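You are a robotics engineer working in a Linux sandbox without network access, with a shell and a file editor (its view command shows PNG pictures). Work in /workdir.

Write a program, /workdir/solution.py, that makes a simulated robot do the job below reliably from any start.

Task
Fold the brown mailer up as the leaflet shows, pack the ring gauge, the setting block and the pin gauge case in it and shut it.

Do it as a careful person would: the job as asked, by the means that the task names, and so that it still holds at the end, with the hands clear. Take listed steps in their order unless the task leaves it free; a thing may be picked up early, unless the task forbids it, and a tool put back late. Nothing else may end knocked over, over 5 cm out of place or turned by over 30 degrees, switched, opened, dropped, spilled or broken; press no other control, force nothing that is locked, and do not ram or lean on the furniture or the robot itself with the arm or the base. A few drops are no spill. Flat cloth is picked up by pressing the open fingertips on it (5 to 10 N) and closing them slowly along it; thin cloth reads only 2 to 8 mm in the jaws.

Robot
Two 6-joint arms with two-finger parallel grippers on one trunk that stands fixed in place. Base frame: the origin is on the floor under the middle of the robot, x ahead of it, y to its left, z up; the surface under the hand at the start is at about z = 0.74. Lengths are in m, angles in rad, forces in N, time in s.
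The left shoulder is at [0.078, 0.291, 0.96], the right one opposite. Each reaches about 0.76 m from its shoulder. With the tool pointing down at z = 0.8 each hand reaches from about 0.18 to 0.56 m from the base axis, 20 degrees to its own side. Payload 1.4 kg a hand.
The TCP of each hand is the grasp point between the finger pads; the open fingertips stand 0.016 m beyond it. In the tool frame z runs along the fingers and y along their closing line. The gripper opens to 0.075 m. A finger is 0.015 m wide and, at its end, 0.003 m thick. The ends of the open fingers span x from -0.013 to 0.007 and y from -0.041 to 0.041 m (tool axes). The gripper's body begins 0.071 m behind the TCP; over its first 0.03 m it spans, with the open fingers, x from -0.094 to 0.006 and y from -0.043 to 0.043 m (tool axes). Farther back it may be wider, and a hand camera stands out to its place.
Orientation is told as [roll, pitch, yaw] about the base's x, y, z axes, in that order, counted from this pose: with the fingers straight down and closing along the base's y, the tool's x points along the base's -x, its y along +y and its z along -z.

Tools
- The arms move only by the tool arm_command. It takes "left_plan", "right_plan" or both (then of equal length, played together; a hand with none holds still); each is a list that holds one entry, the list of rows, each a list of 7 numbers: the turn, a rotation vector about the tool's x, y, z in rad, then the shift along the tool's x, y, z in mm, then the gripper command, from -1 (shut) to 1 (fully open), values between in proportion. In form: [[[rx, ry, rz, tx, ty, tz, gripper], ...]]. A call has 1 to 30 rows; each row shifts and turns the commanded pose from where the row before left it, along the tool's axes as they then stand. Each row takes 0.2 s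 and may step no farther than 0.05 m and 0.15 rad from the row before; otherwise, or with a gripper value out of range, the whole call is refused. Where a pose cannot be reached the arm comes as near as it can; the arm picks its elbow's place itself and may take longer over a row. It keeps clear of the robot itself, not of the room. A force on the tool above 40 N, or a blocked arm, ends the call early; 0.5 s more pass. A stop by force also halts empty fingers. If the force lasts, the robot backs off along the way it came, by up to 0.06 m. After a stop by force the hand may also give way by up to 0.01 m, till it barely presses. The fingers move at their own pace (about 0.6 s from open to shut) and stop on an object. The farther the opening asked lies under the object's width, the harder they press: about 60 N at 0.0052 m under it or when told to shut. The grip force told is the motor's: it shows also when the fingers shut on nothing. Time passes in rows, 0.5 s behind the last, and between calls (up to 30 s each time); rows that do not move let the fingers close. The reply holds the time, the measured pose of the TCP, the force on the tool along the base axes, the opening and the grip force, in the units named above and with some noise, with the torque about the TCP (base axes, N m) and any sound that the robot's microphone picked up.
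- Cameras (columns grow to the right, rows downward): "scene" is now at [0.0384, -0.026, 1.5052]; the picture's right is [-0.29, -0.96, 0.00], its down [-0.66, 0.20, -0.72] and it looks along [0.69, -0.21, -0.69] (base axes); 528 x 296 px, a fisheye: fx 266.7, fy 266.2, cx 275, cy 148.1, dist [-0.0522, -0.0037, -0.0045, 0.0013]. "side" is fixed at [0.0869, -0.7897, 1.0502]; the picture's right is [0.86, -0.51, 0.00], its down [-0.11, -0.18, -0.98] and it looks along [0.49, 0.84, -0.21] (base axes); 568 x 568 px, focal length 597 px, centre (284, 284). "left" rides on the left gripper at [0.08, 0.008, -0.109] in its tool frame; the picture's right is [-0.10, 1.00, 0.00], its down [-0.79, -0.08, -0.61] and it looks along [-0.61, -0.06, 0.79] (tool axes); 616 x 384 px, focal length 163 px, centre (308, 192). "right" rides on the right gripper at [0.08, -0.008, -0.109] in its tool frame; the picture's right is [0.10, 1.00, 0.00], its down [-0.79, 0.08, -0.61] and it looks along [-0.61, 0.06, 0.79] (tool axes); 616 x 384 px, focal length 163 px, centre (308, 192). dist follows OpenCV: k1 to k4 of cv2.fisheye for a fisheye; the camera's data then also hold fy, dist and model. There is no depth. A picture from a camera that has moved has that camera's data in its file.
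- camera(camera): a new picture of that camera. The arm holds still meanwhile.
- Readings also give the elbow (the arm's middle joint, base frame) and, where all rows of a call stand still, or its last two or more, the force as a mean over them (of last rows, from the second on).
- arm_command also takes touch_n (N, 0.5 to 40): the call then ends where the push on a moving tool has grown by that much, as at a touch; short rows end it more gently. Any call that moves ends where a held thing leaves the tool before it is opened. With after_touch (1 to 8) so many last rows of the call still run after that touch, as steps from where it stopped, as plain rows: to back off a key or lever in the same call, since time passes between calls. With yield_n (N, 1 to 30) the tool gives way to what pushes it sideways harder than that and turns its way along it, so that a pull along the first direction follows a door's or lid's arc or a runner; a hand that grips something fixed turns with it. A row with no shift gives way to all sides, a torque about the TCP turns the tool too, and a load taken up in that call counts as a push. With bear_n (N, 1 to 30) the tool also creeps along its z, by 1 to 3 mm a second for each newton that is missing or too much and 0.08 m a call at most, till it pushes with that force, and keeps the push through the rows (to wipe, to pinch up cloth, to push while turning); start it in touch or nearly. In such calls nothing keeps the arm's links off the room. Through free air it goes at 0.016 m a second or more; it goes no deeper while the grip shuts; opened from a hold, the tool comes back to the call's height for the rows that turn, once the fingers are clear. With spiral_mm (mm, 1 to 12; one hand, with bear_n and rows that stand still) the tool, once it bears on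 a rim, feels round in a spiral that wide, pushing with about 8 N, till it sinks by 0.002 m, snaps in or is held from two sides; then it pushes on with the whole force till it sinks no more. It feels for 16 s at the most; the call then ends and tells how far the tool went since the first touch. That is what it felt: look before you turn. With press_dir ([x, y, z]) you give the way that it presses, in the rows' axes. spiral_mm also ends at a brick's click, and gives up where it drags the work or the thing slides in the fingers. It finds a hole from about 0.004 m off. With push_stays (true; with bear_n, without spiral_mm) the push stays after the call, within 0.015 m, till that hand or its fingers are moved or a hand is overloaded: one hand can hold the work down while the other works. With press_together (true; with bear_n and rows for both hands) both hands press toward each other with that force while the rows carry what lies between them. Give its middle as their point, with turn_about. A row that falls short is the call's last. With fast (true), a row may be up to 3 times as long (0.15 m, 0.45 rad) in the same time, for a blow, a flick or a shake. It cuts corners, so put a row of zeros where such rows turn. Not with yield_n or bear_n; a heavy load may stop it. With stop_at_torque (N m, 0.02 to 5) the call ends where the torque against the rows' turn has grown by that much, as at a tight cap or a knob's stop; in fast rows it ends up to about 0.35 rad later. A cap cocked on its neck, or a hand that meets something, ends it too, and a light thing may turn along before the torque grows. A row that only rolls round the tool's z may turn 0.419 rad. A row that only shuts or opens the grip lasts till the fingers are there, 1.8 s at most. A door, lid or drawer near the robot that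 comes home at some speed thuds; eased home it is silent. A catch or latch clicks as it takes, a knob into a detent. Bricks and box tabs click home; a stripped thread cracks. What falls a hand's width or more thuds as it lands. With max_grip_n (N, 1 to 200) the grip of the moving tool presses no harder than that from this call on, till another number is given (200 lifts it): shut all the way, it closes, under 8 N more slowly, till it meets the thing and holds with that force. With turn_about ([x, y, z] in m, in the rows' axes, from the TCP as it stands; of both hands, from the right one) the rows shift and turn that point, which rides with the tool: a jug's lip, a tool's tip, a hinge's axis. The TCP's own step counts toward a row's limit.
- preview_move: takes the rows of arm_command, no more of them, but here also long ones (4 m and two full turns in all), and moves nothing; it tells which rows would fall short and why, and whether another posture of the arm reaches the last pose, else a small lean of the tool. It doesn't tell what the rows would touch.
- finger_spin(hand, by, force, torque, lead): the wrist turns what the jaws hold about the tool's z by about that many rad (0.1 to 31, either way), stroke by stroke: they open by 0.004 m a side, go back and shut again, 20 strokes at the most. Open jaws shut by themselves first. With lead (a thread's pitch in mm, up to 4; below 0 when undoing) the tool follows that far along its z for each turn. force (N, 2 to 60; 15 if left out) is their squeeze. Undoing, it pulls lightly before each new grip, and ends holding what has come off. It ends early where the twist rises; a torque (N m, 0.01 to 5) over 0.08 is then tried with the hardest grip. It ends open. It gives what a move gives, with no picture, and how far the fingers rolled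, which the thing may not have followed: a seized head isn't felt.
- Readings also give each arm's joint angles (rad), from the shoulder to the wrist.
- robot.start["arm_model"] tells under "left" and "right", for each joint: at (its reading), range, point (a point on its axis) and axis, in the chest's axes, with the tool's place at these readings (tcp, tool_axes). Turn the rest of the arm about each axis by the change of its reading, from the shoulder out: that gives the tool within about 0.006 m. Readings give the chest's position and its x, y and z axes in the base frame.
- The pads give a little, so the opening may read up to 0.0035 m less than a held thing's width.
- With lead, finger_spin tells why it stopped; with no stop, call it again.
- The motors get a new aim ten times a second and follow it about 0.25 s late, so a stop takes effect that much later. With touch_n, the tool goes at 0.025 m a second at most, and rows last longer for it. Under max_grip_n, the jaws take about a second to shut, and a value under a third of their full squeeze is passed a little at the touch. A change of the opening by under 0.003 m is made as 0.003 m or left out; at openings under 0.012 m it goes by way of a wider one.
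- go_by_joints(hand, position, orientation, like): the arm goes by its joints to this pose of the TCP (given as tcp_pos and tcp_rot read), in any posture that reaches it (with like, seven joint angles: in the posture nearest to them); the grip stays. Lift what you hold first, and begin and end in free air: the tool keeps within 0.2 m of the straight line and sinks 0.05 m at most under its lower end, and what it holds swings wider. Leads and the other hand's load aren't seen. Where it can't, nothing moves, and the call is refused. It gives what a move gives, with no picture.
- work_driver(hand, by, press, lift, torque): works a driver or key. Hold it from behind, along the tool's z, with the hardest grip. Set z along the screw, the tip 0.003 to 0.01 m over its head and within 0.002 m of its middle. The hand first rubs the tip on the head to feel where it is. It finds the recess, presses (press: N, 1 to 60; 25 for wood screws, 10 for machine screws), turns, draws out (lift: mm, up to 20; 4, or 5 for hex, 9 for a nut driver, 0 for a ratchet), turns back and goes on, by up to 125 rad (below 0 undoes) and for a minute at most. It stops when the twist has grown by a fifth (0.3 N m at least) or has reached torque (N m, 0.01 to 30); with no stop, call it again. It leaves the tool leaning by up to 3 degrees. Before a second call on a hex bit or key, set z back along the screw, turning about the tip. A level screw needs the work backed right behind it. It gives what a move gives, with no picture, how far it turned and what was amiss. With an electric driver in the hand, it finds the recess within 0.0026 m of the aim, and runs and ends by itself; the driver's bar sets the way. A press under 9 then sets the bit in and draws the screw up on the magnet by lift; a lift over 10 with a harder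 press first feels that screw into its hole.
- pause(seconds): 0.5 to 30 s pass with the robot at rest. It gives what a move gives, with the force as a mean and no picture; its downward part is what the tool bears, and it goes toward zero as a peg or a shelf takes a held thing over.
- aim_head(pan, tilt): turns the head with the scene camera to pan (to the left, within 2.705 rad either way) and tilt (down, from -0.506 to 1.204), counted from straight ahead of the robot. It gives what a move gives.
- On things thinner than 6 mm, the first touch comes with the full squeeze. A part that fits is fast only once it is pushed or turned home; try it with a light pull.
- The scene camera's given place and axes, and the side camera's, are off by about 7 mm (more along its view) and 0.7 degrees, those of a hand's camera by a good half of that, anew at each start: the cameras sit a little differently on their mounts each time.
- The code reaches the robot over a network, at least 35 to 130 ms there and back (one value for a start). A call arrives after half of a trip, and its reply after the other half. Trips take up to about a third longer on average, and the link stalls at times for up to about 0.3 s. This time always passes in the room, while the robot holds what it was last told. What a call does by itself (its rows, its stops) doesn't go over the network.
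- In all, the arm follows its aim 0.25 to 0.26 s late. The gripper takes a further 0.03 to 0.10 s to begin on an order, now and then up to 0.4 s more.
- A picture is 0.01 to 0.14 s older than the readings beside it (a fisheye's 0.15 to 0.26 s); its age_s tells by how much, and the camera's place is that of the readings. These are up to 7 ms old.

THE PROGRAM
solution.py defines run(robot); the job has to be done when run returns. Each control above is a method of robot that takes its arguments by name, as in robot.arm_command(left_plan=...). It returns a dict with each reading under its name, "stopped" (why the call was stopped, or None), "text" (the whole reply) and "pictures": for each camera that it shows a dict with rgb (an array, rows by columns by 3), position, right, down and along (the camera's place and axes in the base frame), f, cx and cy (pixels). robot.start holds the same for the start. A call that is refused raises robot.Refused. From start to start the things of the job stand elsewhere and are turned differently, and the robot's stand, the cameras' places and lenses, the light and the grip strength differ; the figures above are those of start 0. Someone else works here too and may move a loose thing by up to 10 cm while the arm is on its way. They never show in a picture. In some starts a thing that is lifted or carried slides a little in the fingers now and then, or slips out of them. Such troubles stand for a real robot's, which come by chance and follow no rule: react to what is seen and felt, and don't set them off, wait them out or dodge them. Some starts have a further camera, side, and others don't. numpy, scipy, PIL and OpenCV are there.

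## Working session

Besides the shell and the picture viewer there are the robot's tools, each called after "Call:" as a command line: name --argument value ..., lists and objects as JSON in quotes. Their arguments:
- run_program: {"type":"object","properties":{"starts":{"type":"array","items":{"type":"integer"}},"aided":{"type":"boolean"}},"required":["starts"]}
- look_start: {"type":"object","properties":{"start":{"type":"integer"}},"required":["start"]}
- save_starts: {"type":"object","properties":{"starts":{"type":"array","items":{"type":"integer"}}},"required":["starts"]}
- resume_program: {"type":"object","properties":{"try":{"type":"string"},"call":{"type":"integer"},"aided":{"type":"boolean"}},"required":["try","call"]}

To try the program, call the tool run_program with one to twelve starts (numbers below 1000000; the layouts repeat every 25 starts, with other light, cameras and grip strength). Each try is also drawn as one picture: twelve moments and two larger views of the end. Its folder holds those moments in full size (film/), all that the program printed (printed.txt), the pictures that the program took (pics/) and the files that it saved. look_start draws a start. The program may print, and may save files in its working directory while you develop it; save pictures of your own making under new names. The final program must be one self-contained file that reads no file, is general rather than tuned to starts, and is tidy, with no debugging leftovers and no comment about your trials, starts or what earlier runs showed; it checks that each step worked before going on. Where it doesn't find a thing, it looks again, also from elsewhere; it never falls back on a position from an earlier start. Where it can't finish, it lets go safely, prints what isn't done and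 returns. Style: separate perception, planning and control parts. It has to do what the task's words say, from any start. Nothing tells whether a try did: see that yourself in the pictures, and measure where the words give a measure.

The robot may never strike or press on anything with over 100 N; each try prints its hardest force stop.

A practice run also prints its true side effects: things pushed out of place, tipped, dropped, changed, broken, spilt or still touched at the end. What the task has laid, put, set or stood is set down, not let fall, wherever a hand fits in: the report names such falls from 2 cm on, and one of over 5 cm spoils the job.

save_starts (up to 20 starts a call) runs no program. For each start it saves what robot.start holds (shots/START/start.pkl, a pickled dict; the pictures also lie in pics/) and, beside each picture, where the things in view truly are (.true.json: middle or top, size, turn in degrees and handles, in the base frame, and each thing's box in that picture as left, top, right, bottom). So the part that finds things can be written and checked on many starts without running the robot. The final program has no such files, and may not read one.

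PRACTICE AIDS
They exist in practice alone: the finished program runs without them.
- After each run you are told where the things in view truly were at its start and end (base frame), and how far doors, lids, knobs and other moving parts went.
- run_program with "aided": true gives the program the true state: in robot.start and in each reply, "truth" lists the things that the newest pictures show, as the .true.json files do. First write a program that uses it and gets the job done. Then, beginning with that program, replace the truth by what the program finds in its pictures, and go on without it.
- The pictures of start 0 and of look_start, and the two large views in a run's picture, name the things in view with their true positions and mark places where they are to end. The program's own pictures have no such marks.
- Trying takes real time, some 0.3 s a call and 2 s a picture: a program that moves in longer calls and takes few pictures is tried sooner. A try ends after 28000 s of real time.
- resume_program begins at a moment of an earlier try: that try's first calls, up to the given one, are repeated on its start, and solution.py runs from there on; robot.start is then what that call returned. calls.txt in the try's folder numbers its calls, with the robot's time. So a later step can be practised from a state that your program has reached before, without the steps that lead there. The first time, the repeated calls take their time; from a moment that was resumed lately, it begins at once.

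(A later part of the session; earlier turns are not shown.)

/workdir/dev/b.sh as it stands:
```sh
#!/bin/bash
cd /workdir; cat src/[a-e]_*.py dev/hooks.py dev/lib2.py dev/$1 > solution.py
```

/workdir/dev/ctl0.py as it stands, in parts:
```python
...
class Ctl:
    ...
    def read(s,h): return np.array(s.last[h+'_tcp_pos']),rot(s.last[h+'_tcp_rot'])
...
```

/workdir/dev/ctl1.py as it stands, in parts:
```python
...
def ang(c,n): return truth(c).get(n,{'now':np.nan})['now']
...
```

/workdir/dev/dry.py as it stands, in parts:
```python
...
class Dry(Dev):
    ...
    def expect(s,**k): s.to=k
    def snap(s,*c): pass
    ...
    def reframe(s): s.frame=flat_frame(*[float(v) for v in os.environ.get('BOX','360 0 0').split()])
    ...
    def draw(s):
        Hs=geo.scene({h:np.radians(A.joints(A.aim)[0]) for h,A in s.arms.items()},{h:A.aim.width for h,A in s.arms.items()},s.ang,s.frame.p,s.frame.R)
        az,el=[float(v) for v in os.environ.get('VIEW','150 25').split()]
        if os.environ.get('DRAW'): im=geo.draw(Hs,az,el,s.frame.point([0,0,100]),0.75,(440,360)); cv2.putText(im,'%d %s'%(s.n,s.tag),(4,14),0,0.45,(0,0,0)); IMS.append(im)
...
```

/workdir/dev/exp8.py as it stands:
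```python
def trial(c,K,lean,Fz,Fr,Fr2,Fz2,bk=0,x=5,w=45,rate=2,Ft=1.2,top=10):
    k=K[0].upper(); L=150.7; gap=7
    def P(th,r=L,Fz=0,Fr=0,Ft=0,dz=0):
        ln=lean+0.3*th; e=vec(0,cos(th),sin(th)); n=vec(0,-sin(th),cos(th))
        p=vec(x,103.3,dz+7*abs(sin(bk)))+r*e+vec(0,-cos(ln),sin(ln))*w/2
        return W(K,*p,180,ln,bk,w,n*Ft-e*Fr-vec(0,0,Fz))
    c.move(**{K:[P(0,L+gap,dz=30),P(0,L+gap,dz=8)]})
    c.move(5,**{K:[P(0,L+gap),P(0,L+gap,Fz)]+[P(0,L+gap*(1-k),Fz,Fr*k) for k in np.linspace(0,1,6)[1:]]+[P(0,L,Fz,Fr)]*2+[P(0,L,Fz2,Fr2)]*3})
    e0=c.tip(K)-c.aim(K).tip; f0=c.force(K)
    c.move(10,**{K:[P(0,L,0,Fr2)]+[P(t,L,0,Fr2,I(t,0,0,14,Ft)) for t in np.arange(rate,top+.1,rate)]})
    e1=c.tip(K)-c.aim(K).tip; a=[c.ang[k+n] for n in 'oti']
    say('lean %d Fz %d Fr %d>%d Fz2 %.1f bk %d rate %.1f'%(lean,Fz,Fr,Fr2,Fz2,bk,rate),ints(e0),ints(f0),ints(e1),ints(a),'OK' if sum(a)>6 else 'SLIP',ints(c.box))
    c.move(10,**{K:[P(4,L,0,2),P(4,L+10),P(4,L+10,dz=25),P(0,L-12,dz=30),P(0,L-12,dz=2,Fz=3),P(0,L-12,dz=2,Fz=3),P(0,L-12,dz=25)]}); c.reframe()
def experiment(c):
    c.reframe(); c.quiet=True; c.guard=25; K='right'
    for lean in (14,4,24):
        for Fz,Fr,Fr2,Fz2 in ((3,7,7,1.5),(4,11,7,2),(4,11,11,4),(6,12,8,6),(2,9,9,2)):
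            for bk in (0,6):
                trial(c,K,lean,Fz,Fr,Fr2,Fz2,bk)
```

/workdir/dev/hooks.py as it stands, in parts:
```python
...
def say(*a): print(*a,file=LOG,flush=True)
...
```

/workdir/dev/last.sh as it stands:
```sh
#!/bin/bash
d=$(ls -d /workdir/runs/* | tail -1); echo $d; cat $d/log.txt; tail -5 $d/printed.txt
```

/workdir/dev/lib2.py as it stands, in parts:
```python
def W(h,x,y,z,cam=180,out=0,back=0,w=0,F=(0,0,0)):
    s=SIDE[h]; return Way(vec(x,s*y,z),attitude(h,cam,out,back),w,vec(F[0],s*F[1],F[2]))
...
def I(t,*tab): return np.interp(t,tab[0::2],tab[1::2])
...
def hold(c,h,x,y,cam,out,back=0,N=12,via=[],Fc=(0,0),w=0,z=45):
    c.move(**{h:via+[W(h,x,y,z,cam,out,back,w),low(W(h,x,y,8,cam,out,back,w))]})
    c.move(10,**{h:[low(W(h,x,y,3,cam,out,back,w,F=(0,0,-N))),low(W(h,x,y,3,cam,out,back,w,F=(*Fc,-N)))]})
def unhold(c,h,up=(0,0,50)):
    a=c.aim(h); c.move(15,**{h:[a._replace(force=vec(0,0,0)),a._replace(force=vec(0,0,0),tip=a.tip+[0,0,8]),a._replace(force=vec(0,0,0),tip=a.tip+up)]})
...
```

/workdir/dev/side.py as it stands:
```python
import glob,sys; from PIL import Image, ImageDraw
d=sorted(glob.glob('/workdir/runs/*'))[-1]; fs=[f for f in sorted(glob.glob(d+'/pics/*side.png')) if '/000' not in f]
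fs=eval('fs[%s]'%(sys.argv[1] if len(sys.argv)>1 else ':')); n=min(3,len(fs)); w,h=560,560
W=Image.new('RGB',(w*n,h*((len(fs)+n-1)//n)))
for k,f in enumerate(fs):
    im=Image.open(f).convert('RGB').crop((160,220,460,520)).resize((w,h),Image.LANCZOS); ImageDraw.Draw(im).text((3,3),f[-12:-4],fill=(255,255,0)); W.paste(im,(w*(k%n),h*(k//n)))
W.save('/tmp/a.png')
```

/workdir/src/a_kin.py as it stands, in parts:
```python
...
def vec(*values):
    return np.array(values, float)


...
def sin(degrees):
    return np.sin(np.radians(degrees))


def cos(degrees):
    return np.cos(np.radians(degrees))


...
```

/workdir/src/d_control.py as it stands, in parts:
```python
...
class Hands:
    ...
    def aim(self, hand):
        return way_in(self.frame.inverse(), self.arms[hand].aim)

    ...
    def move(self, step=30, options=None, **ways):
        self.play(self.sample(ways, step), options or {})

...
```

Call:
resume_program --try "045_start2" --call 84 --aided true

```text
start 2: the program ran to its end; ended at 274 s after 25 calls; force stops 1, the hardest at 40 N; side effects: none; picture: runs/046_start2/film.png
truly, at the start (base frame, m): brown mailer middle [0.389, 0.031, 0.741], turned -88.0 degrees; ring gauge middle [0.727, 0.368, 0.748], turned -105.0 degrees; brown mailer inside top [0.393, 0.031, 0.743], turned -88.0 degrees; setting block middle [0.535, 0.274, 0.748], turned 149.0 degrees; pin gauge case middle [0.511, -0.377, 0.748], turned -105.0 degrees; brown mailer right front ear middle [0.297, -0.1, 0.741], turned to -0.0 degrees (shut 90.0, open 0.0); brown mailer front wall middle [0.292, 0.027, 0.741], turned to 0.0 degrees (shut 90.0, open 0.0); brown mailer right outer wall middle [0.394, -0.109, 0.741], turned to -0.0 degrees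 (shut 90.0, open 0.0); brown mailer right wall top middle [0.396, -0.149, 0.741], turned to 0.0 degrees (shut 90.0, open 0.0); brown mailer right inner wall middle [0.397, -0.188, 0.741], turned to 0.0 degrees (shut 90.0, open 0.0); brown mailer right back ear middle [0.491, -0.093, 0.741], turned to 0.0 degrees (shut 90.0, open 0.0); brown mailer left front ear middle [0.288, 0.155, 0.741], turned to -0.0 degrees (shut 90.0, open 0.0); brown mailer back wall middle [0.488, 0.034, 0.741], turned to -0.0 degrees (shut 90.0, open 0.0); brown mailer left inner wall middle [0.382, 0.25, 0.741], turned to 0.0 degrees (shut 90.0, open 0.0); brown mailer left outer wall middle [0.385, 0.171, 0.741], turned to 0.0 degrees (shut 90.0, open 0.0); brown mailer left wall top middle [0.383, 0.211, 0.741], turned to 0.0 degrees (shut 90.0, open 0.0)
truly, at the end (base frame, m): brown mailer middle [0.37, 0.004, 0.741], turned -92.0 degrees; ring gauge middle [0.727, 0.368, 0.748], turned -105.0 degrees; brown mailer inside top [0.374, 0.004, 0.743], turned -92.0 degrees; pin gauge case middle [0.511, -0.377, 0.748], turned -105.0 degrees; brown mailer right inner wall middle [0.364, -0.215, 0.742], turned to 0.0 degrees (shut 90.0, open 0.0); brown mailer right wall top middle [0.365, -0.176, 0.742], turned to -0.0 degrees (shut 90.0, open 0.0); brown mailer back wall middle [0.436, 0.002, 0.778], turned to 82.8 degrees (shut 90.0, open 0.0); brown mailer left outer wall middle [0.374, 0.144, 0.742], turned to 0.0 degrees (shut 90.0, open 0.0); brown mailer front wall middle [0.304, 0.006, 0.777], turned to 82.4 degrees (shut 90.0, open 0.0); brown mailer left back ear middle [0.445, 0.129, 0.776], turned to -11.3 degrees (shut 90.0, open 0.0); brown mailer right outer wall middle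 [0.366, -0.136, 0.742], turned to 0.0 degrees (shut 90.0, open 0.0); brown mailer left front ear middle [0.305, 0.134, 0.776], turned to -5.4 degrees (shut 90.0, open 0.0); brown mailer left wall top middle [0.376, 0.184, 0.742], turned to 0.3 degrees (shut 90.0, open 0.0); brown mailer right front ear middle [0.328, -0.1, 0.78], turned to 77.8 degrees (shut 90.0, open 0.0); brown mailer right back ear middle [0.407, -0.105, 0.78], turned to 73.2 degrees (shut 90.0, open 0.0); brown mailer left lid wing middle [0.444, 0.12, 0.875], turned to 18.5 degrees (shut 90.0, open 0.0)
truly, parts that move: brown mailer right front ear turns from 90 (shut) to 0 (open) degrees: -0 at the start, -5.5 to 154 on the way, 77.8 at the end; brown mailer front wall turns from 90 (shut) to 0 (open) degrees: 0 at the start, 0 to 92.2 on the way, 82.4 at the end; brown mailer right outer wall turns from 90 (shut) to 0 (open) degrees: -0 at the start, -0 to 4.1 on the way, 0 at the end; brown mailer right wall top turns from 90 (shut) to 0 (open) degrees: 0 at the start, -0.5 to 11.4 on the way, -0 at the end; brown mailer right inner wall turns from 90 (shut) to 0 (open) degrees: 0 at the start, -0.1 to 11.7 on the way, 0 at the end; brown mailer right back ear turns from 90 (shut) to 0 (open) degrees: 0 at the start, -11.6 to 145.6 on the way, 73.2 at the end; brown mailer left front ear turns from 90 (shut) to 0 (open) degrees: -0 at the start, -5.5 to -0 on the way, -5.4 at the end; brown mailer back wall turns from 90 (shut) to 0 (open) degrees: -0 at the start, -0 to 91.6 on the way, 82.8 at the end
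```

```bash
cd /workdir/dev; ./last.sh | cut -c1-160
```

```text
/workdir/runs/046_start2
        box (369 4 -1) z0 t0 F=82 B=84 Lfe=-5 Lbe=-11 Lw=18 Rfe=78
restored /workdir/runs/045_start2/states.pkl 84
lean 14 Fz 3 Fr 7>7 Fz2 1.5 bk 0 rate 2.0 (-4 -4 -2) (0 -7 6) (-2 22 7) (0 0 0) SLIP (369 4 -1)
lean 14 Fz 3 Fr 7>7 Fz2 1.5 bk 6 rate 2.0 (-6 4 -1) (-1 -5 3) (-4 6 3) (4 8 7) OK (369 4 -1)
lean 14 Fz 4 Fr 11>7 Fz2 2.0 bk 0 rate 2.0 (-4 5 -1) (1 -7 5) (-3 6 3) (4 8 7) OK (369 4 -2)
lean 14 Fz 4 Fr 11>7 Fz2 2.0 bk 6 rate 2.0 (-5 5 -1) (1 -6 4) (-4 6 2) (4 7 7) OK (369 5 -2)
lean 14 Fz 4 Fr 11>11 Fz2 4.0 bk 0 rate 2.0 (-4 5 0) (-1 -10 7) (-3 9 3) (0 11 12) OK (369 5 -2)
   !! stopped in row 11 (right hand): the force on the tool passed its limit at 40 N (the readings are from after the stop); the commanded pose is now the measu
TROUBLE a move fell short: stopped in row 11 (right hand): the force on the tool passed its limit at 40 N (the readings are from after the stop); the commanded 
#107 pic left
#108 pic right
#109 pic side
```

```bash
cd /workdir/dev; python3 - <<'EOF'
s=open('exp8.py').read()
s=s[:s.index('def experiment')].replace("top=10)","top=10,gap=7)").replace("L=150.7; gap=7","L=150.7").replace("rate %.1f'%(lean,Fz,Fr,Fr2,Fz2,bk,rate)","gap %d'%(lean,Fz,Fr,Fr2,Fz2,bk,gap)")
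s+='''def experiment(c):
    c.reframe(); c.quiet=True; c.guard=25; K='right'
    for lean in (4,-4,12):
        for Fz,Fr,Fr2,Fz2 in ((3,7,7,1.5),(3,9,7,2),(1.5,7,7,1),(2,9,7,0)):
            for bk,gap in ((0,7),(4,12),(-3,4)):
                try: trial(c,K,lean,Fz,Fr,Fr2,Fz2,bk,gap=gap)
                except Trouble as e:
                    say('trouble',lean,Fz,Fr,bk); a=c.aim(K); c.move(right=[a._replace(tip=a.tip+[0,0,30])]); unhold(c,'left',(0,0,10)); c.reframe(); hold(c,'left',12,50,85,20,12,N=16,z=20)
'''
open('exp8.py','w').write(s)
EOF
./b.sh exp8.py
```

```text
(no output)
```

Call:
resume_program --try "045_start2" --call 84 --aided true

```text
start 2: the program ran to its end; ended at 582 s after 144 calls; force stops 0; side effects: mailer is still touched; picture: runs/047_start2/film.png
truly, at the start (base frame, m): brown mailer middle [0.389, 0.031, 0.741], turned -88.0 degrees; ring gauge middle [0.727, 0.368, 0.748], turned -105.0 degrees; brown mailer inside top [0.393, 0.031, 0.743], turned -88.0 degrees; setting block middle [0.535, 0.274, 0.748], turned 149.0 degrees; pin gauge case middle [0.511, -0.377, 0.748], turned -105.0 degrees; brown mailer right front ear middle [0.297, -0.1, 0.741], turned to -0.0 degrees (shut 90.0, open 0.0); brown mailer front wall middle [0.292, 0.027, 0.741], turned to 0.0 degrees (shut 90.0, open 0.0); brown mailer right outer wall middle [0.394, -0.109, 0.741], turned to -0.0 degrees (shut 90.0, open 0.0); brown mailer right wall top middle [0.396, -0.149, 0.741], turned to 0.0 degrees (shut 90.0, open 0.0); brown mailer right inner wall middle [0.397, -0.188, 0.741], turned to 0.0 degrees (shut 90.0, open 0.0); brown mailer right back ear middle [0.491, -0.093, 0.741], turned to 0.0 degrees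 (shut 90.0, open 0.0); brown mailer left front ear middle [0.288, 0.155, 0.741], turned to -0.0 degrees (shut 90.0, open 0.0); brown mailer back wall middle [0.488, 0.034, 0.741], turned to -0.0 degrees (shut 90.0, open 0.0); brown mailer left inner wall middle [0.382, 0.25, 0.741], turned to 0.0 degrees (shut 90.0, open 0.0); brown mailer left outer wall middle [0.385, 0.171, 0.741], turned to 0.0 degrees (shut 90.0, open 0.0); brown mailer left wall top middle [0.383, 0.211, 0.741], turned to 0.0 degrees (shut 90.0, open 0.0)
truly, at the end (base frame, m): brown mailer middle [0.371, 0.006, 0.741], turned -92.0 degrees; ring gauge middle [0.727, 0.368, 0.748], turned -105.0 degrees; pin gauge case middle [0.511, -0.377, 0.748], turned -105.0 degrees; brown mailer right inner wall middle [0.366, -0.213, 0.742], turned to 0.0 degrees (shut 90.0, open 0.0); brown mailer right wall top middle [0.367, -0.174, 0.742], turned to -0.0 degrees (shut 90.0, open 0.0); brown mailer left outer wall middle [0.375, 0.146, 0.742], turned to 0.0 degrees (shut 90.0, open 0.0); brown mailer back wall middle [0.437, 0.004, 0.778], turned to 83.0 degrees (shut 90.0, open 0.0); brown mailer front wall middle [0.305, 0.008, 0.777], turned to 82.2 degrees (shut 90.0, open 0.0); brown mailer left back ear middle [0.446, 0.131, 0.776], turned to -11.0 degrees (shut 90.0, open 0.0); brown mailer right outer wall middle [0.368, -0.134, 0.742], turned to 0.0 degrees (shut 90.0, open 0.0); brown mailer left front ear middle [0.306, 0.135, 0.776], turned to -5.1 degrees (shut 90.0, open 0.0); brown mailer left wall top middle [0.376, 0.186, 0.742], turned to 0.1 degrees (shut 90.0, open 0.0); brown mailer right back ear middle [0.408, -0.103, 0.78], turned to 72.9 degrees (shut 90.0, open 0.0);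 brown mailer right front ear middle [0.329, -0.099, 0.78], turned to 77.6 degrees (shut 90.0, open 0.0); brown mailer left lid wing middle [0.444, 0.122, 0.875], turned to 18.8 degrees (shut 90.0, open 0.0); brown mailer lid middle [0.449, 0.004, 0.873], turned to -0.2 degrees (shut 90.0, open 0.0)
truly, parts that move: brown mailer right front ear turns from 90 (shut) to 0 (open) degrees: -0 at the start, -0 to 77.9 on the way, 77.6 at the end; brown mailer front wall turns from 90 (shut) to 0 (open) degrees: 0 at the start, 0 to 82.5 on the way, 82.2 at the end; brown mailer right outer wall turns from 90 (shut) to 0 (open) degrees: -0 at the start, -0 to 4.8 on the way, 0 at the end; brown mailer right wall top turns from 90 (shut) to 0 (open) degrees: 0 at the start, -0.5 to 8.1 on the way, -0 at the end; brown mailer right inner wall turns from 90 (shut) to 0 (open) degrees: 0 at the start, 0 to 7.9 on the way, 0 at the end; brown mailer right back ear turns from 90 (shut) to 0 (open) degrees: 0 at the start, 0 to 73.3 on the way, 72.9 at the end; brown mailer left front ear turns from 90 (shut) to 0 (open) degrees: -0 at the start, -5.4 to -0 on the way, -5.1 at the end; brown mailer back wall turns from 90 (shut) to 0 (open) degrees: -0 at the start, -0 to 83.5 on the way, 83 at the end
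```

```bash
cd /workdir/dev; ./last.sh | cut -c1-160
```

```text
/workdir/runs/047_start2
        box (369 4 -1) z0 t0 F=82 B=84 Lfe=-5 Lbe=-11 Lw=18 Rfe=78
restored /workdir/runs/045_start2/states.pkl 84
lean 4 Fz 3 Fr 7>7 Fz2 1.5 bk 0 gap 7 (-4 4 -2) (-3 -5 3) (-4 5 2) (4 7 7) OK (369 4 -1)
lean 4 Fz 3 Fr 7>7 Fz2 1.5 bk 4 gap 12 (-4 4 -2) (-3 -5 2) (-4 6 2) (4 8 8) OK (369 4 -1)
lean 4 Fz 3 Fr 7>7 Fz2 1.5 bk -3 gap 4 (-3 4 -1) (-1 -7 5) (-2 5 2) (4 7 7) OK (369 4 -1)
lean 4 Fz 3 Fr 9>7 Fz2 2.0 bk 0 gap 7 (-4 4 -2) (-1 -6 4) (-4 5 1) (4 8 7) OK (369 4 -1)
lean 4 Fz 3 Fr 9>7 Fz2 2.0 bk 4 gap 12 (-5 4 -2) (0 -6 4) (-4 6 2) (4 7 7) OK (369 4 -1)
lean 4 Fz 3 Fr 9>7 Fz2 2.0 bk -3 gap 4 (-4 4 -1) (-1 -7 5) (-4 5 1) (4 7 6) OK (369 4 -1)
lean 4 Fz 1 Fr 7>7 Fz2 1.0 bk 0 gap 7 (-5 4 -2) (-3 -6 3) (-4 6 2) (4 8 8) OK (369 4 -1)
lean 4 Fz 1 Fr 7>7 Fz2 1.0 bk 4 gap 12 (-5 5 -2) (-3 -6 2) (-5 6 1) (4 7 7) OK (369 4 -1)
lean 4 Fz 1 Fr 7>7 Fz2 1.0 bk -3 gap 4 (-5 5 -1) (-3 -7 4) (-4 6 2) (4 7 7) OK (369 4 -1)
lean 4 Fz 2 Fr 9>7 Fz2 0.0 bk 0 gap 7 (-4 5 -1) (-2 -6 2) (-3 6 2) (4 8 8) OK (370 4 -1)
lean 4 Fz 2 Fr 9>7 Fz2 0.0 bk 4 gap 12 (-5 5 -1) (-3 -6 1) (-5 6 1) (3 8 8) OK (370 4 -1)
lean 4 Fz 2 Fr 9>7 Fz2 0.0 bk -3 gap 4 (-4 5 -1) (-2 -7 2) (-3 6 2) (4 8 8) OK (370 4 -1)
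lean -4 Fz 3 Fr 7>7 Fz2 1.5 bk 0 gap 7 (-3 11 4) (-3 -4 5) (5 32 2) (0 0 0) SLIP (370 5 -1)
lean -4 Fz 3 Fr 7>7 Fz2 1.5 bk 4 gap 12 (1 21 3) (-1 -2 0) (6 32 4) (0 0 0) SLIP (370 5 -1)
lean -4 Fz 3 Fr 7>7 Fz2 1.5 bk -3 gap 4 (-1 22 3) (-3 -2 3) (3 31 1) (0 0 0) SLIP (370 5 -1)
lean -4 Fz 3 Fr 9>7 Fz2 2.0 bk 0 gap 7 (1 25 3) (-1 -2 4) (4 31 3) (0 0 0) SLIP (370 5 -1)
lean -4 Fz 3 Fr 9>7 Fz2 2.0 bk 4 gap 12 (1 23 2) (-2 -2 4) (5 32 3) (0 0 0) SLIP (370 5 -1)
lean -4 Fz 3 Fr 9>7 Fz2 2.0 bk -3 gap 4 (-3 21 2) (-3 -3 3) (3 31 1) (0 0 0) SLIP (370 5 -1)
lean -4 Fz 1 Fr 7>7 Fz2 1.0 bk 0 gap 7 (-3 12 3) (-2 -5 5) (5 32 4) (0 0 0) SLIP (370 5 -1)
lean -4 Fz 1 Fr 7>7 Fz2 1.0 bk 4 gap 12 (1 25 2) (-1 -2 2) (6 32 4) (0 0 0) SLIP (370 5 -1)
lean -4 Fz 1 Fr 7>7 Fz2 1.0 bk -3 gap 4 (-2 24 3) (-3 -1 4) (2 29 1) (0 0 0) SLIP (370 5 -1)
lean -4 Fz 2 Fr 9>7 Fz2 0.0 bk 0 gap 7 (0 27 3) (-2 0 4) (3 29 2) (0 0 0) SLIP (370 5 -1)
lean -4 Fz 2 Fr 9>7 Fz2 0.0 bk 4 gap 12 (2 29 3) (-2 0 2) (4 30 2) (0 0 0) SLIP (370 5 -1)
lean -4 Fz 2 Fr 9>7 Fz2 0.0 bk -3 gap 4 (-3 20 3) (0 -2 3) (1 29 0) (0 0 0) SLIP (370 5 -1)
lean 12 Fz 3 Fr 7>7 Fz2 1.5 bk 0 gap 7 (-7 4 -1) (0 -6 5) (-6 5 1) (4 7 6) OK (371 5 -1)
lean 12 Fz 3 Fr 7>7 Fz2 1.5 bk 4 gap 12 (-7 4 -1) (0 -4 4) (-7 5 1) (4 7 6) OK (371 5 -1)
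lean 12 Fz 3 Fr 7>7 Fz2 1.5 bk -3 gap 4 (-7 4 0) (-2 -6 4) (-6 5 1) (4 6 6) OK (371 5 -1)
lean 12 Fz 3 Fr 9>7 Fz2 2.0 bk 0 gap 7 (-8 4 -1) (-2 -5 5) (-7 5 1) (5 6 6) OK (371 5 -1)
lean 12 Fz 3 Fr 9>7 Fz2 2.0 bk 4 gap 12 (-5 5 -1) (0 -5 5) (-4 5 1) (5 6 6) OK (371 6 -1)
lean 12 Fz 3 Fr 9>7 Fz2 2.0 bk -3 gap 4 (-7 4 -1) (1 -6 5) (-6 4 1) (4 6 6) OK (371 6 -2)
lean 12 Fz 1 Fr 7>7 Fz2 1.0 bk 0 gap 7 (-7 4 -1) (0 -4 4) (-7 4 1) (4 6 6) OK (371 6 -2)
lean 12 Fz 1 Fr 7>7 Fz2 1.0 bk 4 gap 12 (-8 4 -1) (-2 -6 5) (-7 5 1) (5 6 6) OK (371 6 -2)
lean 12 Fz 1 Fr 7>7 Fz2 1.0 bk -3 gap 4 (-8 4 0) (-1 -6 4) (-7 4 1) (4 6 6) OK (371 6 -2)
lean 12 Fz 2 Fr 9>7 Fz2 0.0 bk 0 gap 7 (-5 4 -1) (-3 -5 4) (-5 5 2) (4 7 6) OK (371 6 -2)
lean 12 Fz 2 Fr 9>7 Fz2 0.0 bk 4 gap 12 (-7 4 -1) (-2 -6 3) (-7 5 1) (4 7 6) OK (371 6 -2)
lean 12 Fz 2 Fr 9>7 Fz2 0.0 bk -3 gap 4 (-6 4 0) (-3 -6 2) (-5 5 1) (5 6 6) OK (371 6 -2)
```

```bash
cd /workdir/dev; cat > exp9.py <<'EOF'
def curl(c,K,top=55):
    c.tag='curl'; k=K[0].upper(); L=75; w=55; gap,Fz,Fr,Ft=7,2.5,7,2.2
    def P(th,r=L,Fz=0,Fr=0,Ft=0,dz=0):
        ln=8+0.3*th; e=vec(0,cos(th),sin(th)); n=vec(0,-sin(th),cos(th))
        p=vec(3,179,dz)+r*e+vec(0,-cos(ln),sin(ln))*w/2
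        return W(K,*p,180,ln,0,w,n*Ft-e*Fr-vec(0,0,Fz))
    c.move(**{K:[P(0,L+gap,dz=50),P(0,L+gap,dz=8)]})
    c.move(5,**{K:[P(0,L+gap),P(0,L+gap,Fz)]+[P(0,L+gap*(1-k),Fz,9*k) for k in np.linspace(0,1,6)[1:]]+[P(0,L,Fz,9)]*2+[P(0,L,1,Fr)]*2})
    c.expect(**{k+'t':top/2,k+'i':top/2}); c.move(8,**{K:[P(0,L,0,Fr)]+[P(t,L,0,I(t,25,Fr,50,5),I(t,0,0,20,Ft)) for t in np.arange(4,top+1,4)]})
    c.expect(**{k+'t':14,k+'i':14}); c.move(8,**{K:[P(top*0.7,L,0,3,1),P(top*0.4,L,0,1,0),P(top*0.4,L+15)]})
def roll(c,K):
    c.tag='roll'; k=K[0].upper()
    def T(y,z,out,Fy=0,Fz=0,back=18,w=72,x=0):
        return W(K,x,y+cos(out)*w/2,z-sin(out)*w/2,180,out,back,w,(0,Fy,Fz))
    def A(t):
        c_=I(t,0,22,45,35); r=I(t,0,52,90,52); a=t+c_
        p=vec(103.3+76*cos(t)+r*cos(a)+7*sin(a),1.4+76*sin(t)+r*sin(a)-7*cos(a))
        return T(*p,I(t,0,48,60,15),-1.2*sin(a),1.2*cos(a),back=I(t,10,0,50,18),w=I(t,35,0,75,72))
    def B(p,r=52): return T(100-r*sin(p)+4*cos(p),76+r*cos(p)+2*sin(p),I(p,30,15,90,3),-3*cos(p),-3*sin(p),I(p,0,18,90,22))
    c.move(**{K:[T(275,35,30,back=0,w=0),T(272,10,48,back=0,w=0)]}); c.move(15,**{K:[T(240,10,48,back=0,w=0)]}); c.draw()
    for t0,t1 in [(0,30),(30,60),(60,90)]:
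        c.expect(**{k+'o':t1,k+'fe':max(78,t1),k+'be':max(73,t1)}); c.move(10,**{K:[A(t) for t in np.arange(t0+5,t1+1,5)]}); c.draw()
    c.snap('side')
    for p0,p1 in [(40,70),(70,100),(100,130)]:
        c.expect(**{k+'t':p1/2,k+'i':p1/2}); c.move(8,**{K:[B(p) for p in np.arange(p0+10,p1+1,10)]}); c.draw(); c.snap('side')
    def Q(w,z,y=100,Fz=0): return W(K,0,y,z,180,0,20,w,(0,0,Fz))
    c.expect(**{k+'t':75,k+'i':75}); c.move(5,**{K:[Q(60,36,98,-2)]}); c.snap('side')
    for w in (40,24,14,8,0):
        c.move(3,**{K:[Q(w,32)]*2})
    c.snap('side'); c.move(5,**{K:[Q(30,32)]}); c.move(**{K:[Q(30,100)]}); c.snap('side',K)
def experiment(c):
    c.reframe(); c.guard=25; K,H='right','left'
    if os.environ.get('DRY'): c.ang.update(F=82,B=84,Lw=18,Rbe=73,Rfe=78,Lbe=-12); c.move(left=[W(H,12,50,10,85,20,12)],right=[W(K,-20,220,100,200,20,5)]); say('----')
    unhold(c,H,(0,0,10)); c.reframe(); hold(c,H,18,58,88,27,13,N=16,z=20)
    curl(c,K); roll(c,K)
EOF
./b.sh exp9.py; BOX="368 4 -2" python3 dry.py | sed -n '/----/,$p'
```

```text
----
11 roll [13]: Ri r 1@3(5 8 -12)
12 roll [7]: Ri r 2@3(5 17 -12)
13 roll [9]: Ri r 3@2(1 36 -12)
18 roll [5]: Ri r 4@4(1 20 -12)
19 roll [4]: Ri r -1@2(-6 12 -12)
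20 roll [3]: Rfe r 6@1(1 -7 -12); Rbe r 6@1(-30 -7 -12); Ro r 2@1(-29 -7 -18); Rt r 2@1(0 -7 -29); Ri r -1@1(-12 7 -20)
21 roll [2]: Rfe r 3@0(7 -4 -18); Rbe r 3@0(-30 -4 -12); Ro r -1@0(-7 -4 -26); Rt r -1@0(0 -4 -29); Ri r -1@0(-32 4 -18)
22 roll [3]: Rfe r -1@1(7 0 -18); Rbe r -0@1(-30 0 -12); Ro r -1@0(-24 -3 -18); Rt r -1@0(-25 -2 -20); Ri r -1@0(-20 6 -18)
23 roll [3]: Rfe r 4@0(2 -5 -15); Rbe r 4@0(-30 -5 -12); Ro r 0@0(-7 -5 -26); Rt r 0@0(0 -5 -29); Ri r -1@0(7 5 -30)
```

Call:
resume_program --try "045_start2" --call 84 --aided true

```text
start 2: the program ran to its end; ended at 261 s after 32 calls; force stops 0; side effects: mailer right inner is still touched; picture: runs/048_start2/film.png
truly, at the start (base frame, m): brown mailer middle [0.389, 0.031, 0.741], turned -88.0 degrees; ring gauge middle [0.727, 0.368, 0.748], turned -105.0 degrees; brown mailer inside top [0.393, 0.031, 0.743], turned -88.0 degrees; setting block middle [0.535, 0.274, 0.748], turned 149.0 degrees; pin gauge case middle [0.511, -0.377, 0.748], turned -105.0 degrees; brown mailer right front ear middle [0.297, -0.1, 0.741], turned to -0.0 degrees (shut 90.0, open 0.0); brown mailer front wall middle [0.292, 0.027, 0.741], turned to 0.0 degrees (shut 90.0, open 0.0); brown mailer right outer wall middle [0.394, -0.109, 0.741], turned to -0.0 degrees (shut 90.0, open 0.0); brown mailer right wall top middle [0.396, -0.149, 0.741], turned to 0.0 degrees (shut 90.0, open 0.0); brown mailer right inner wall middle [0.397, -0.188, 0.741], turned to 0.0 degrees (shut 90.0, open 0.0); brown mailer right back ear middle [0.491, -0.093, 0.741], turned to 0.0 degrees (shut 90.0, open 0.0); brown mailer left front ear middle [0.288, 0.155, 0.741], turned to -0.0 degrees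 (shut 90.0, open 0.0); brown mailer back wall middle [0.488, 0.034, 0.741], turned to -0.0 degrees (shut 90.0, open 0.0); brown mailer left inner wall middle [0.382, 0.25, 0.741], turned to 0.0 degrees (shut 90.0, open 0.0); brown mailer left outer wall middle [0.385, 0.171, 0.741], turned to 0.0 degrees (shut 90.0, open 0.0); brown mailer left wall top middle [0.383, 0.211, 0.741], turned to 0.0 degrees (shut 90.0, open 0.0)
truly, at the end (base frame, m): brown mailer middle [0.37, 0.003, 0.741], turned -92.0 degrees; ring gauge middle [0.727, 0.368, 0.748], turned -105.0 degrees; brown mailer inside top [0.374, 0.003, 0.743], turned -92.0 degrees; pin gauge case middle [0.511, -0.377, 0.748], turned -105.0 degrees; brown mailer right inner wall middle [0.367, -0.09, 0.822], turned to 72.2 degrees (shut 90.0, open 0.0); brown mailer right wall top middle [0.366, -0.126, 0.813], turned to 29.8 degrees (shut 90.0, open 0.0); brown mailer right outer wall middle [0.366, -0.113, 0.776], turned to 68.8 degrees (shut 90.0, open 0.0); brown mailer right front ear middle [0.326, -0.098, 0.781], turned to 84.2 degrees (shut 90.0, open 0.0); brown mailer left outer wall middle [0.375, 0.143, 0.742], turned to 0.1 degrees (shut 90.0, open 0.0); brown mailer right back ear middle [0.409, -0.101, 0.782], turned to 83.7 degrees (shut 90.0, open 0.0); brown mailer left back ear middle [0.448, 0.128, 0.775], turned to -11.3 degrees (shut 90.0, open 0.0); brown mailer back wall middle [0.439, 0.001, 0.777], turned to 78.1 degrees (shut 90.0, open 0.0); brown mailer right lid wing middle [0.455, -0.119, 0.872], turned to 1.8 degrees (shut 90.0, open 0.0); brown mailer left front ear middle [0.304, 0.133, 0.776], turned to -5.4 degrees (shut 90.0, open 0.0); brown mailer front wall middle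 [0.302, 0.006, 0.777], turned to 79.5 degrees (shut 90.0, open 0.0); brown mailer left wall top middle [0.376, 0.183, 0.742], turned to 0.3 degrees (shut 90.0, open 0.0)
truly, parts that move: brown mailer right front ear turns from 90 (shut) to 0 (open) degrees: -0 at the start, -0 to 99.9 on the way, 84.2 at the end; brown mailer front wall turns from 90 (shut) to 0 (open) degrees: 0 at the start, 0 to 82.5 on the way, 79.5 at the end; brown mailer right outer wall turns from 90 (shut) to 0 (open) degrees: -0 at the start, -0 to 92.1 on the way, 68.8 at the end; brown mailer right wall top turns from 90 (shut) to 0 (open) degrees: 0 at the start, -0.5 to 55.4 on the way, 29.8 at the end; brown mailer right inner wall turns from 90 (shut) to 0 (open) degrees: 0 at the start, 0 to 88 on the way, 72.2 at the end; brown mailer right back ear turns from 90 (shut) to 0 (open) degrees: 0 at the start, 0 to 100.7 on the way, 83.7 at the end; brown mailer left front ear turns from 90 (shut) to 0 (open) degrees: -0 at the start, -5.4 to -0 on the way, -5.4 at the end; brown mailer back wall turns from 90 (shut) to 0 (open) degrees: -0 at the start, -0 to 83.5 on the way, 78.1 at the end
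```

```bash
cd /workdir/dev; ./last.sh | cut -c1-160; python3 side.py 1:7
```

```text
/workdir/runs/048_start2
        box (369 4 -1) z0 t0 F=82 B=84 Lfe=-5 Lbe=-11 Lw=18 Rfe=78
restored /workdir/runs/045_start2/states.pkl 84
#85 220s  | l (12 50 16) err(-6 3 -4) F(-1 0 -2) w0.0
        box (369 4 -1) z0 t0 F=82 B=84 Lfe=-5 Rfe=78 Lbe=-11 Lw=18
#86 221s  | l (18 58 12) err(-1 0 -1) F(1 -1 2) w0.0
#87 223s  | l (18 58 7) err(-7 3 -4) F(-1 1 21) w0.0
        box (369 4 -1) z0 t0 F=82 B=84 Lfe=-5 Rfe=78 Lbe=-11 Rw=2 Lw=18
#88 225s curl | r (3 -234 12) err(-2 -1 -1) F(0 0 2) w54.9
        box (369 4 -1) z0 t0 F=82 B=84 Lfe=-5 Rfe=78 Rbe=73 Lbe=-11 Lw=18
#89 228s curl | r (3 -227 4) err(-3 4 -1) F(-2 -6 3) w55.4
#90 231s curl | r (3 -200 70) err(-2 -4 -2) F(-1 -4 0) w55.3
        box (369 4 -1) z0 t0 F=82 B=84 Lfe=-5 Rfe=78 Rbe=73 Ro=4 Rt=26 Ri=15 Lbe=-11 Rw=2
#91 233s curl | r (3 -236 41) err(-6 -1 -3) F(1 1 -1) w54.9
        box (369 4 -1) z0 t0 F=82 B=84 Lfe=-5 Rfe=78 Rbe=73 Rt=8 Ri=2 Lbe=-11 Lw=18
#92 235s roll | r (0 -272 10) err(1 -1 0) F(-4 2 3) w0.0
        box (369 4 -1) z0 t0 F=82 B=84 Lfe=-5 Rt=8 Ri=2 Lbe=-11 Lw=18
#93 236s roll | r (0 -240 10) err(-2 -6 -1) F(1 -5 -1) w0.0
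        box (369 4 -1) z0 t0 F=82 B=84 Lfe=-5 Rt=9 Ri=2 Lbe=-11 Lw=18
#94 240s roll | r (0 -201 81) err(3 -1 1) F(3 -2 0) w0.0
        box (369 4 -1) z0 t0 F=82 B=84 Lfe=-5 Rfe=78 Rbe=73 Ro=24 Rt=25 Ri=14 Lbe=-11 Rw=2
#95 242s roll | r (0 -165 114) err(4 2 5) F(-1 -2 -2) w44.9
        box (369 4 -1) z0 t0 F=79 B=76 Lfe=-5 Rfe=82 Rbe=80 Ro=61 Rt=20 Ri=9 Lbe=-11 Rw=2
#96 244s roll | r (0 -114 115) err(2 0 0) F(-3 -2 0) w71.9
        box (369 4 -1) z0 t0 F=78 B=75 Lfe=-5 Rfe=90 Rbe=91 Ro=90 Rt=21 Ri=9 Lbe=-11 Rw=2
#97 pic side
#98 246s roll | r (0 -88 91) err(2 2 -1) F(-2 -1 3) w71.9
        box (369 4 -1) z0 t0 F=78 B=75 Lfe=-5 Rfe=100 Rbe=101 Ro=92 Rt=54 Ri=16 Lbe=-11 Rw=2
#99 pic side
#100 248s roll | r (0 -84 67) err(1 -1 -2) F(1 -1 4) w71.9
        box (369 4 -1) z0 t0 F=78 B=75 Lfe=-5 Rfe=99 Rbe=101 Ro=92 Rt=55 Ri=48 Lbe=-11 Rw=2
#101 pic side
#102 250s roll | r (0 -94 42) err(3 -2 1) F(0 1 6) w72.1
        box (369 4 -1) z0 t0 F=78 B=75 Lfe=-5 Rfe=98 Rbe=96 Ro=92 Rt=42 Ri=88 Lbe=-11 Rw=2
#103 pic side
        box (369 4 -1) z0 t0 F=78 B=75 Lfe=-5 Rfe=97 Rbe=96 Ro=92 Rt=42 Lbe=-11 Rw=2 Lw=18
#104 251s roll | r (0 -98 36) err(5 8 4) F(-1 0 2) w60.2
        box (369 4 -1) z0 t0 F=78 B=75 Lfe=-5 Rfe=90 Rbe=91 Ro=90 Rt=40 Lbe=-11 Rw=2 Lw=18
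#105 pic side
#106 252s roll | r (0 -100 32) err(6 13 7) F(-2 1 6) w41.0
        box (369 4 -1) z0 t0 F=78 B=76 Lfe=-5 Rfe=89 Rbe=89 Ro=89 Rt=36 Lbe=-11 Rw=2 Lw=18
#107 254s roll | r (0 -100 32) err(6 8 6) F(0 0 9) w29.1
        box (369 4 -1) z0 t0 F=78 B=76 Lfe=-5 Rfe=90 Rbe=90 Ro=90 Rt=35 Lbe=-11 Rw=2 Lw=18
#108 255s roll | r (0 -100 32) err(6 7 6) F(-2 0 8) w27.0
        box (369 4 -1) z0 t0 F=79 B=76 Lfe=-5 Rfe=90 Rbe=90 Ro=90 Rt=37 Lbe=-11 Rw=2 Lw=18
#109 256s roll | r (0 -100 32) err(6 6 6) F(-1 0 8) w24.8
        box (369 4 -1) z0 t0 F=79 B=77 Lfe=-5 Rfe=90 Rbe=90 Ro=90 Rt=40 Lbe=-11 Rw=2 Lw=18
#110 258s roll | r (0 -100 32) err(6 5 6) F(-2 -1 8) w23.0
        box (369 4 -1) z0 t0 F=79 B=78 Lfe=-5 Rfe=90 Rbe=90 Ro=90 Rt=42 Lbe=-11 Rw=2 Lw=18
#111 pic side
#112 260s roll | r (0 -100 32) err(8 8 6) F(1 1 5) w30.9
        box (369 4 -1) z0 t0 F=80 B=78 Lfe=-5 Rfe=89 Rbe=89 Ro=89 Rt=39 Lbe=-11 Rw=2 Lw=18
#113 261s roll | r (0 -100 86) err(0 0 0) F(1 -1 0) w29.9
   !! stopped in row 3 (right hand): the held thing left the tool; the commanded pose is now the measured one ['stopped in row 3 (right hand): the held thing le
        box (370 3 -2) z0 t0 F=80 B=78 Lfe=-5 Rfe=84 Rbe=84 Ro=69 Rt=30 Lbe=-11 Rw=2
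TROUBLE a move fell short: stopped in row 3 (right hand): the held thing left the tool; the commanded pose is now the measured one
#114 pic left
#115 pic right
        box (370 3 -2) z0 t0 F=80 B=78 Lfe=-5 Rfe=84 Rbe=84 Ro=69 Rt=30 Ri=72 Lbe=-11 Rw=2
#116 pic side
```

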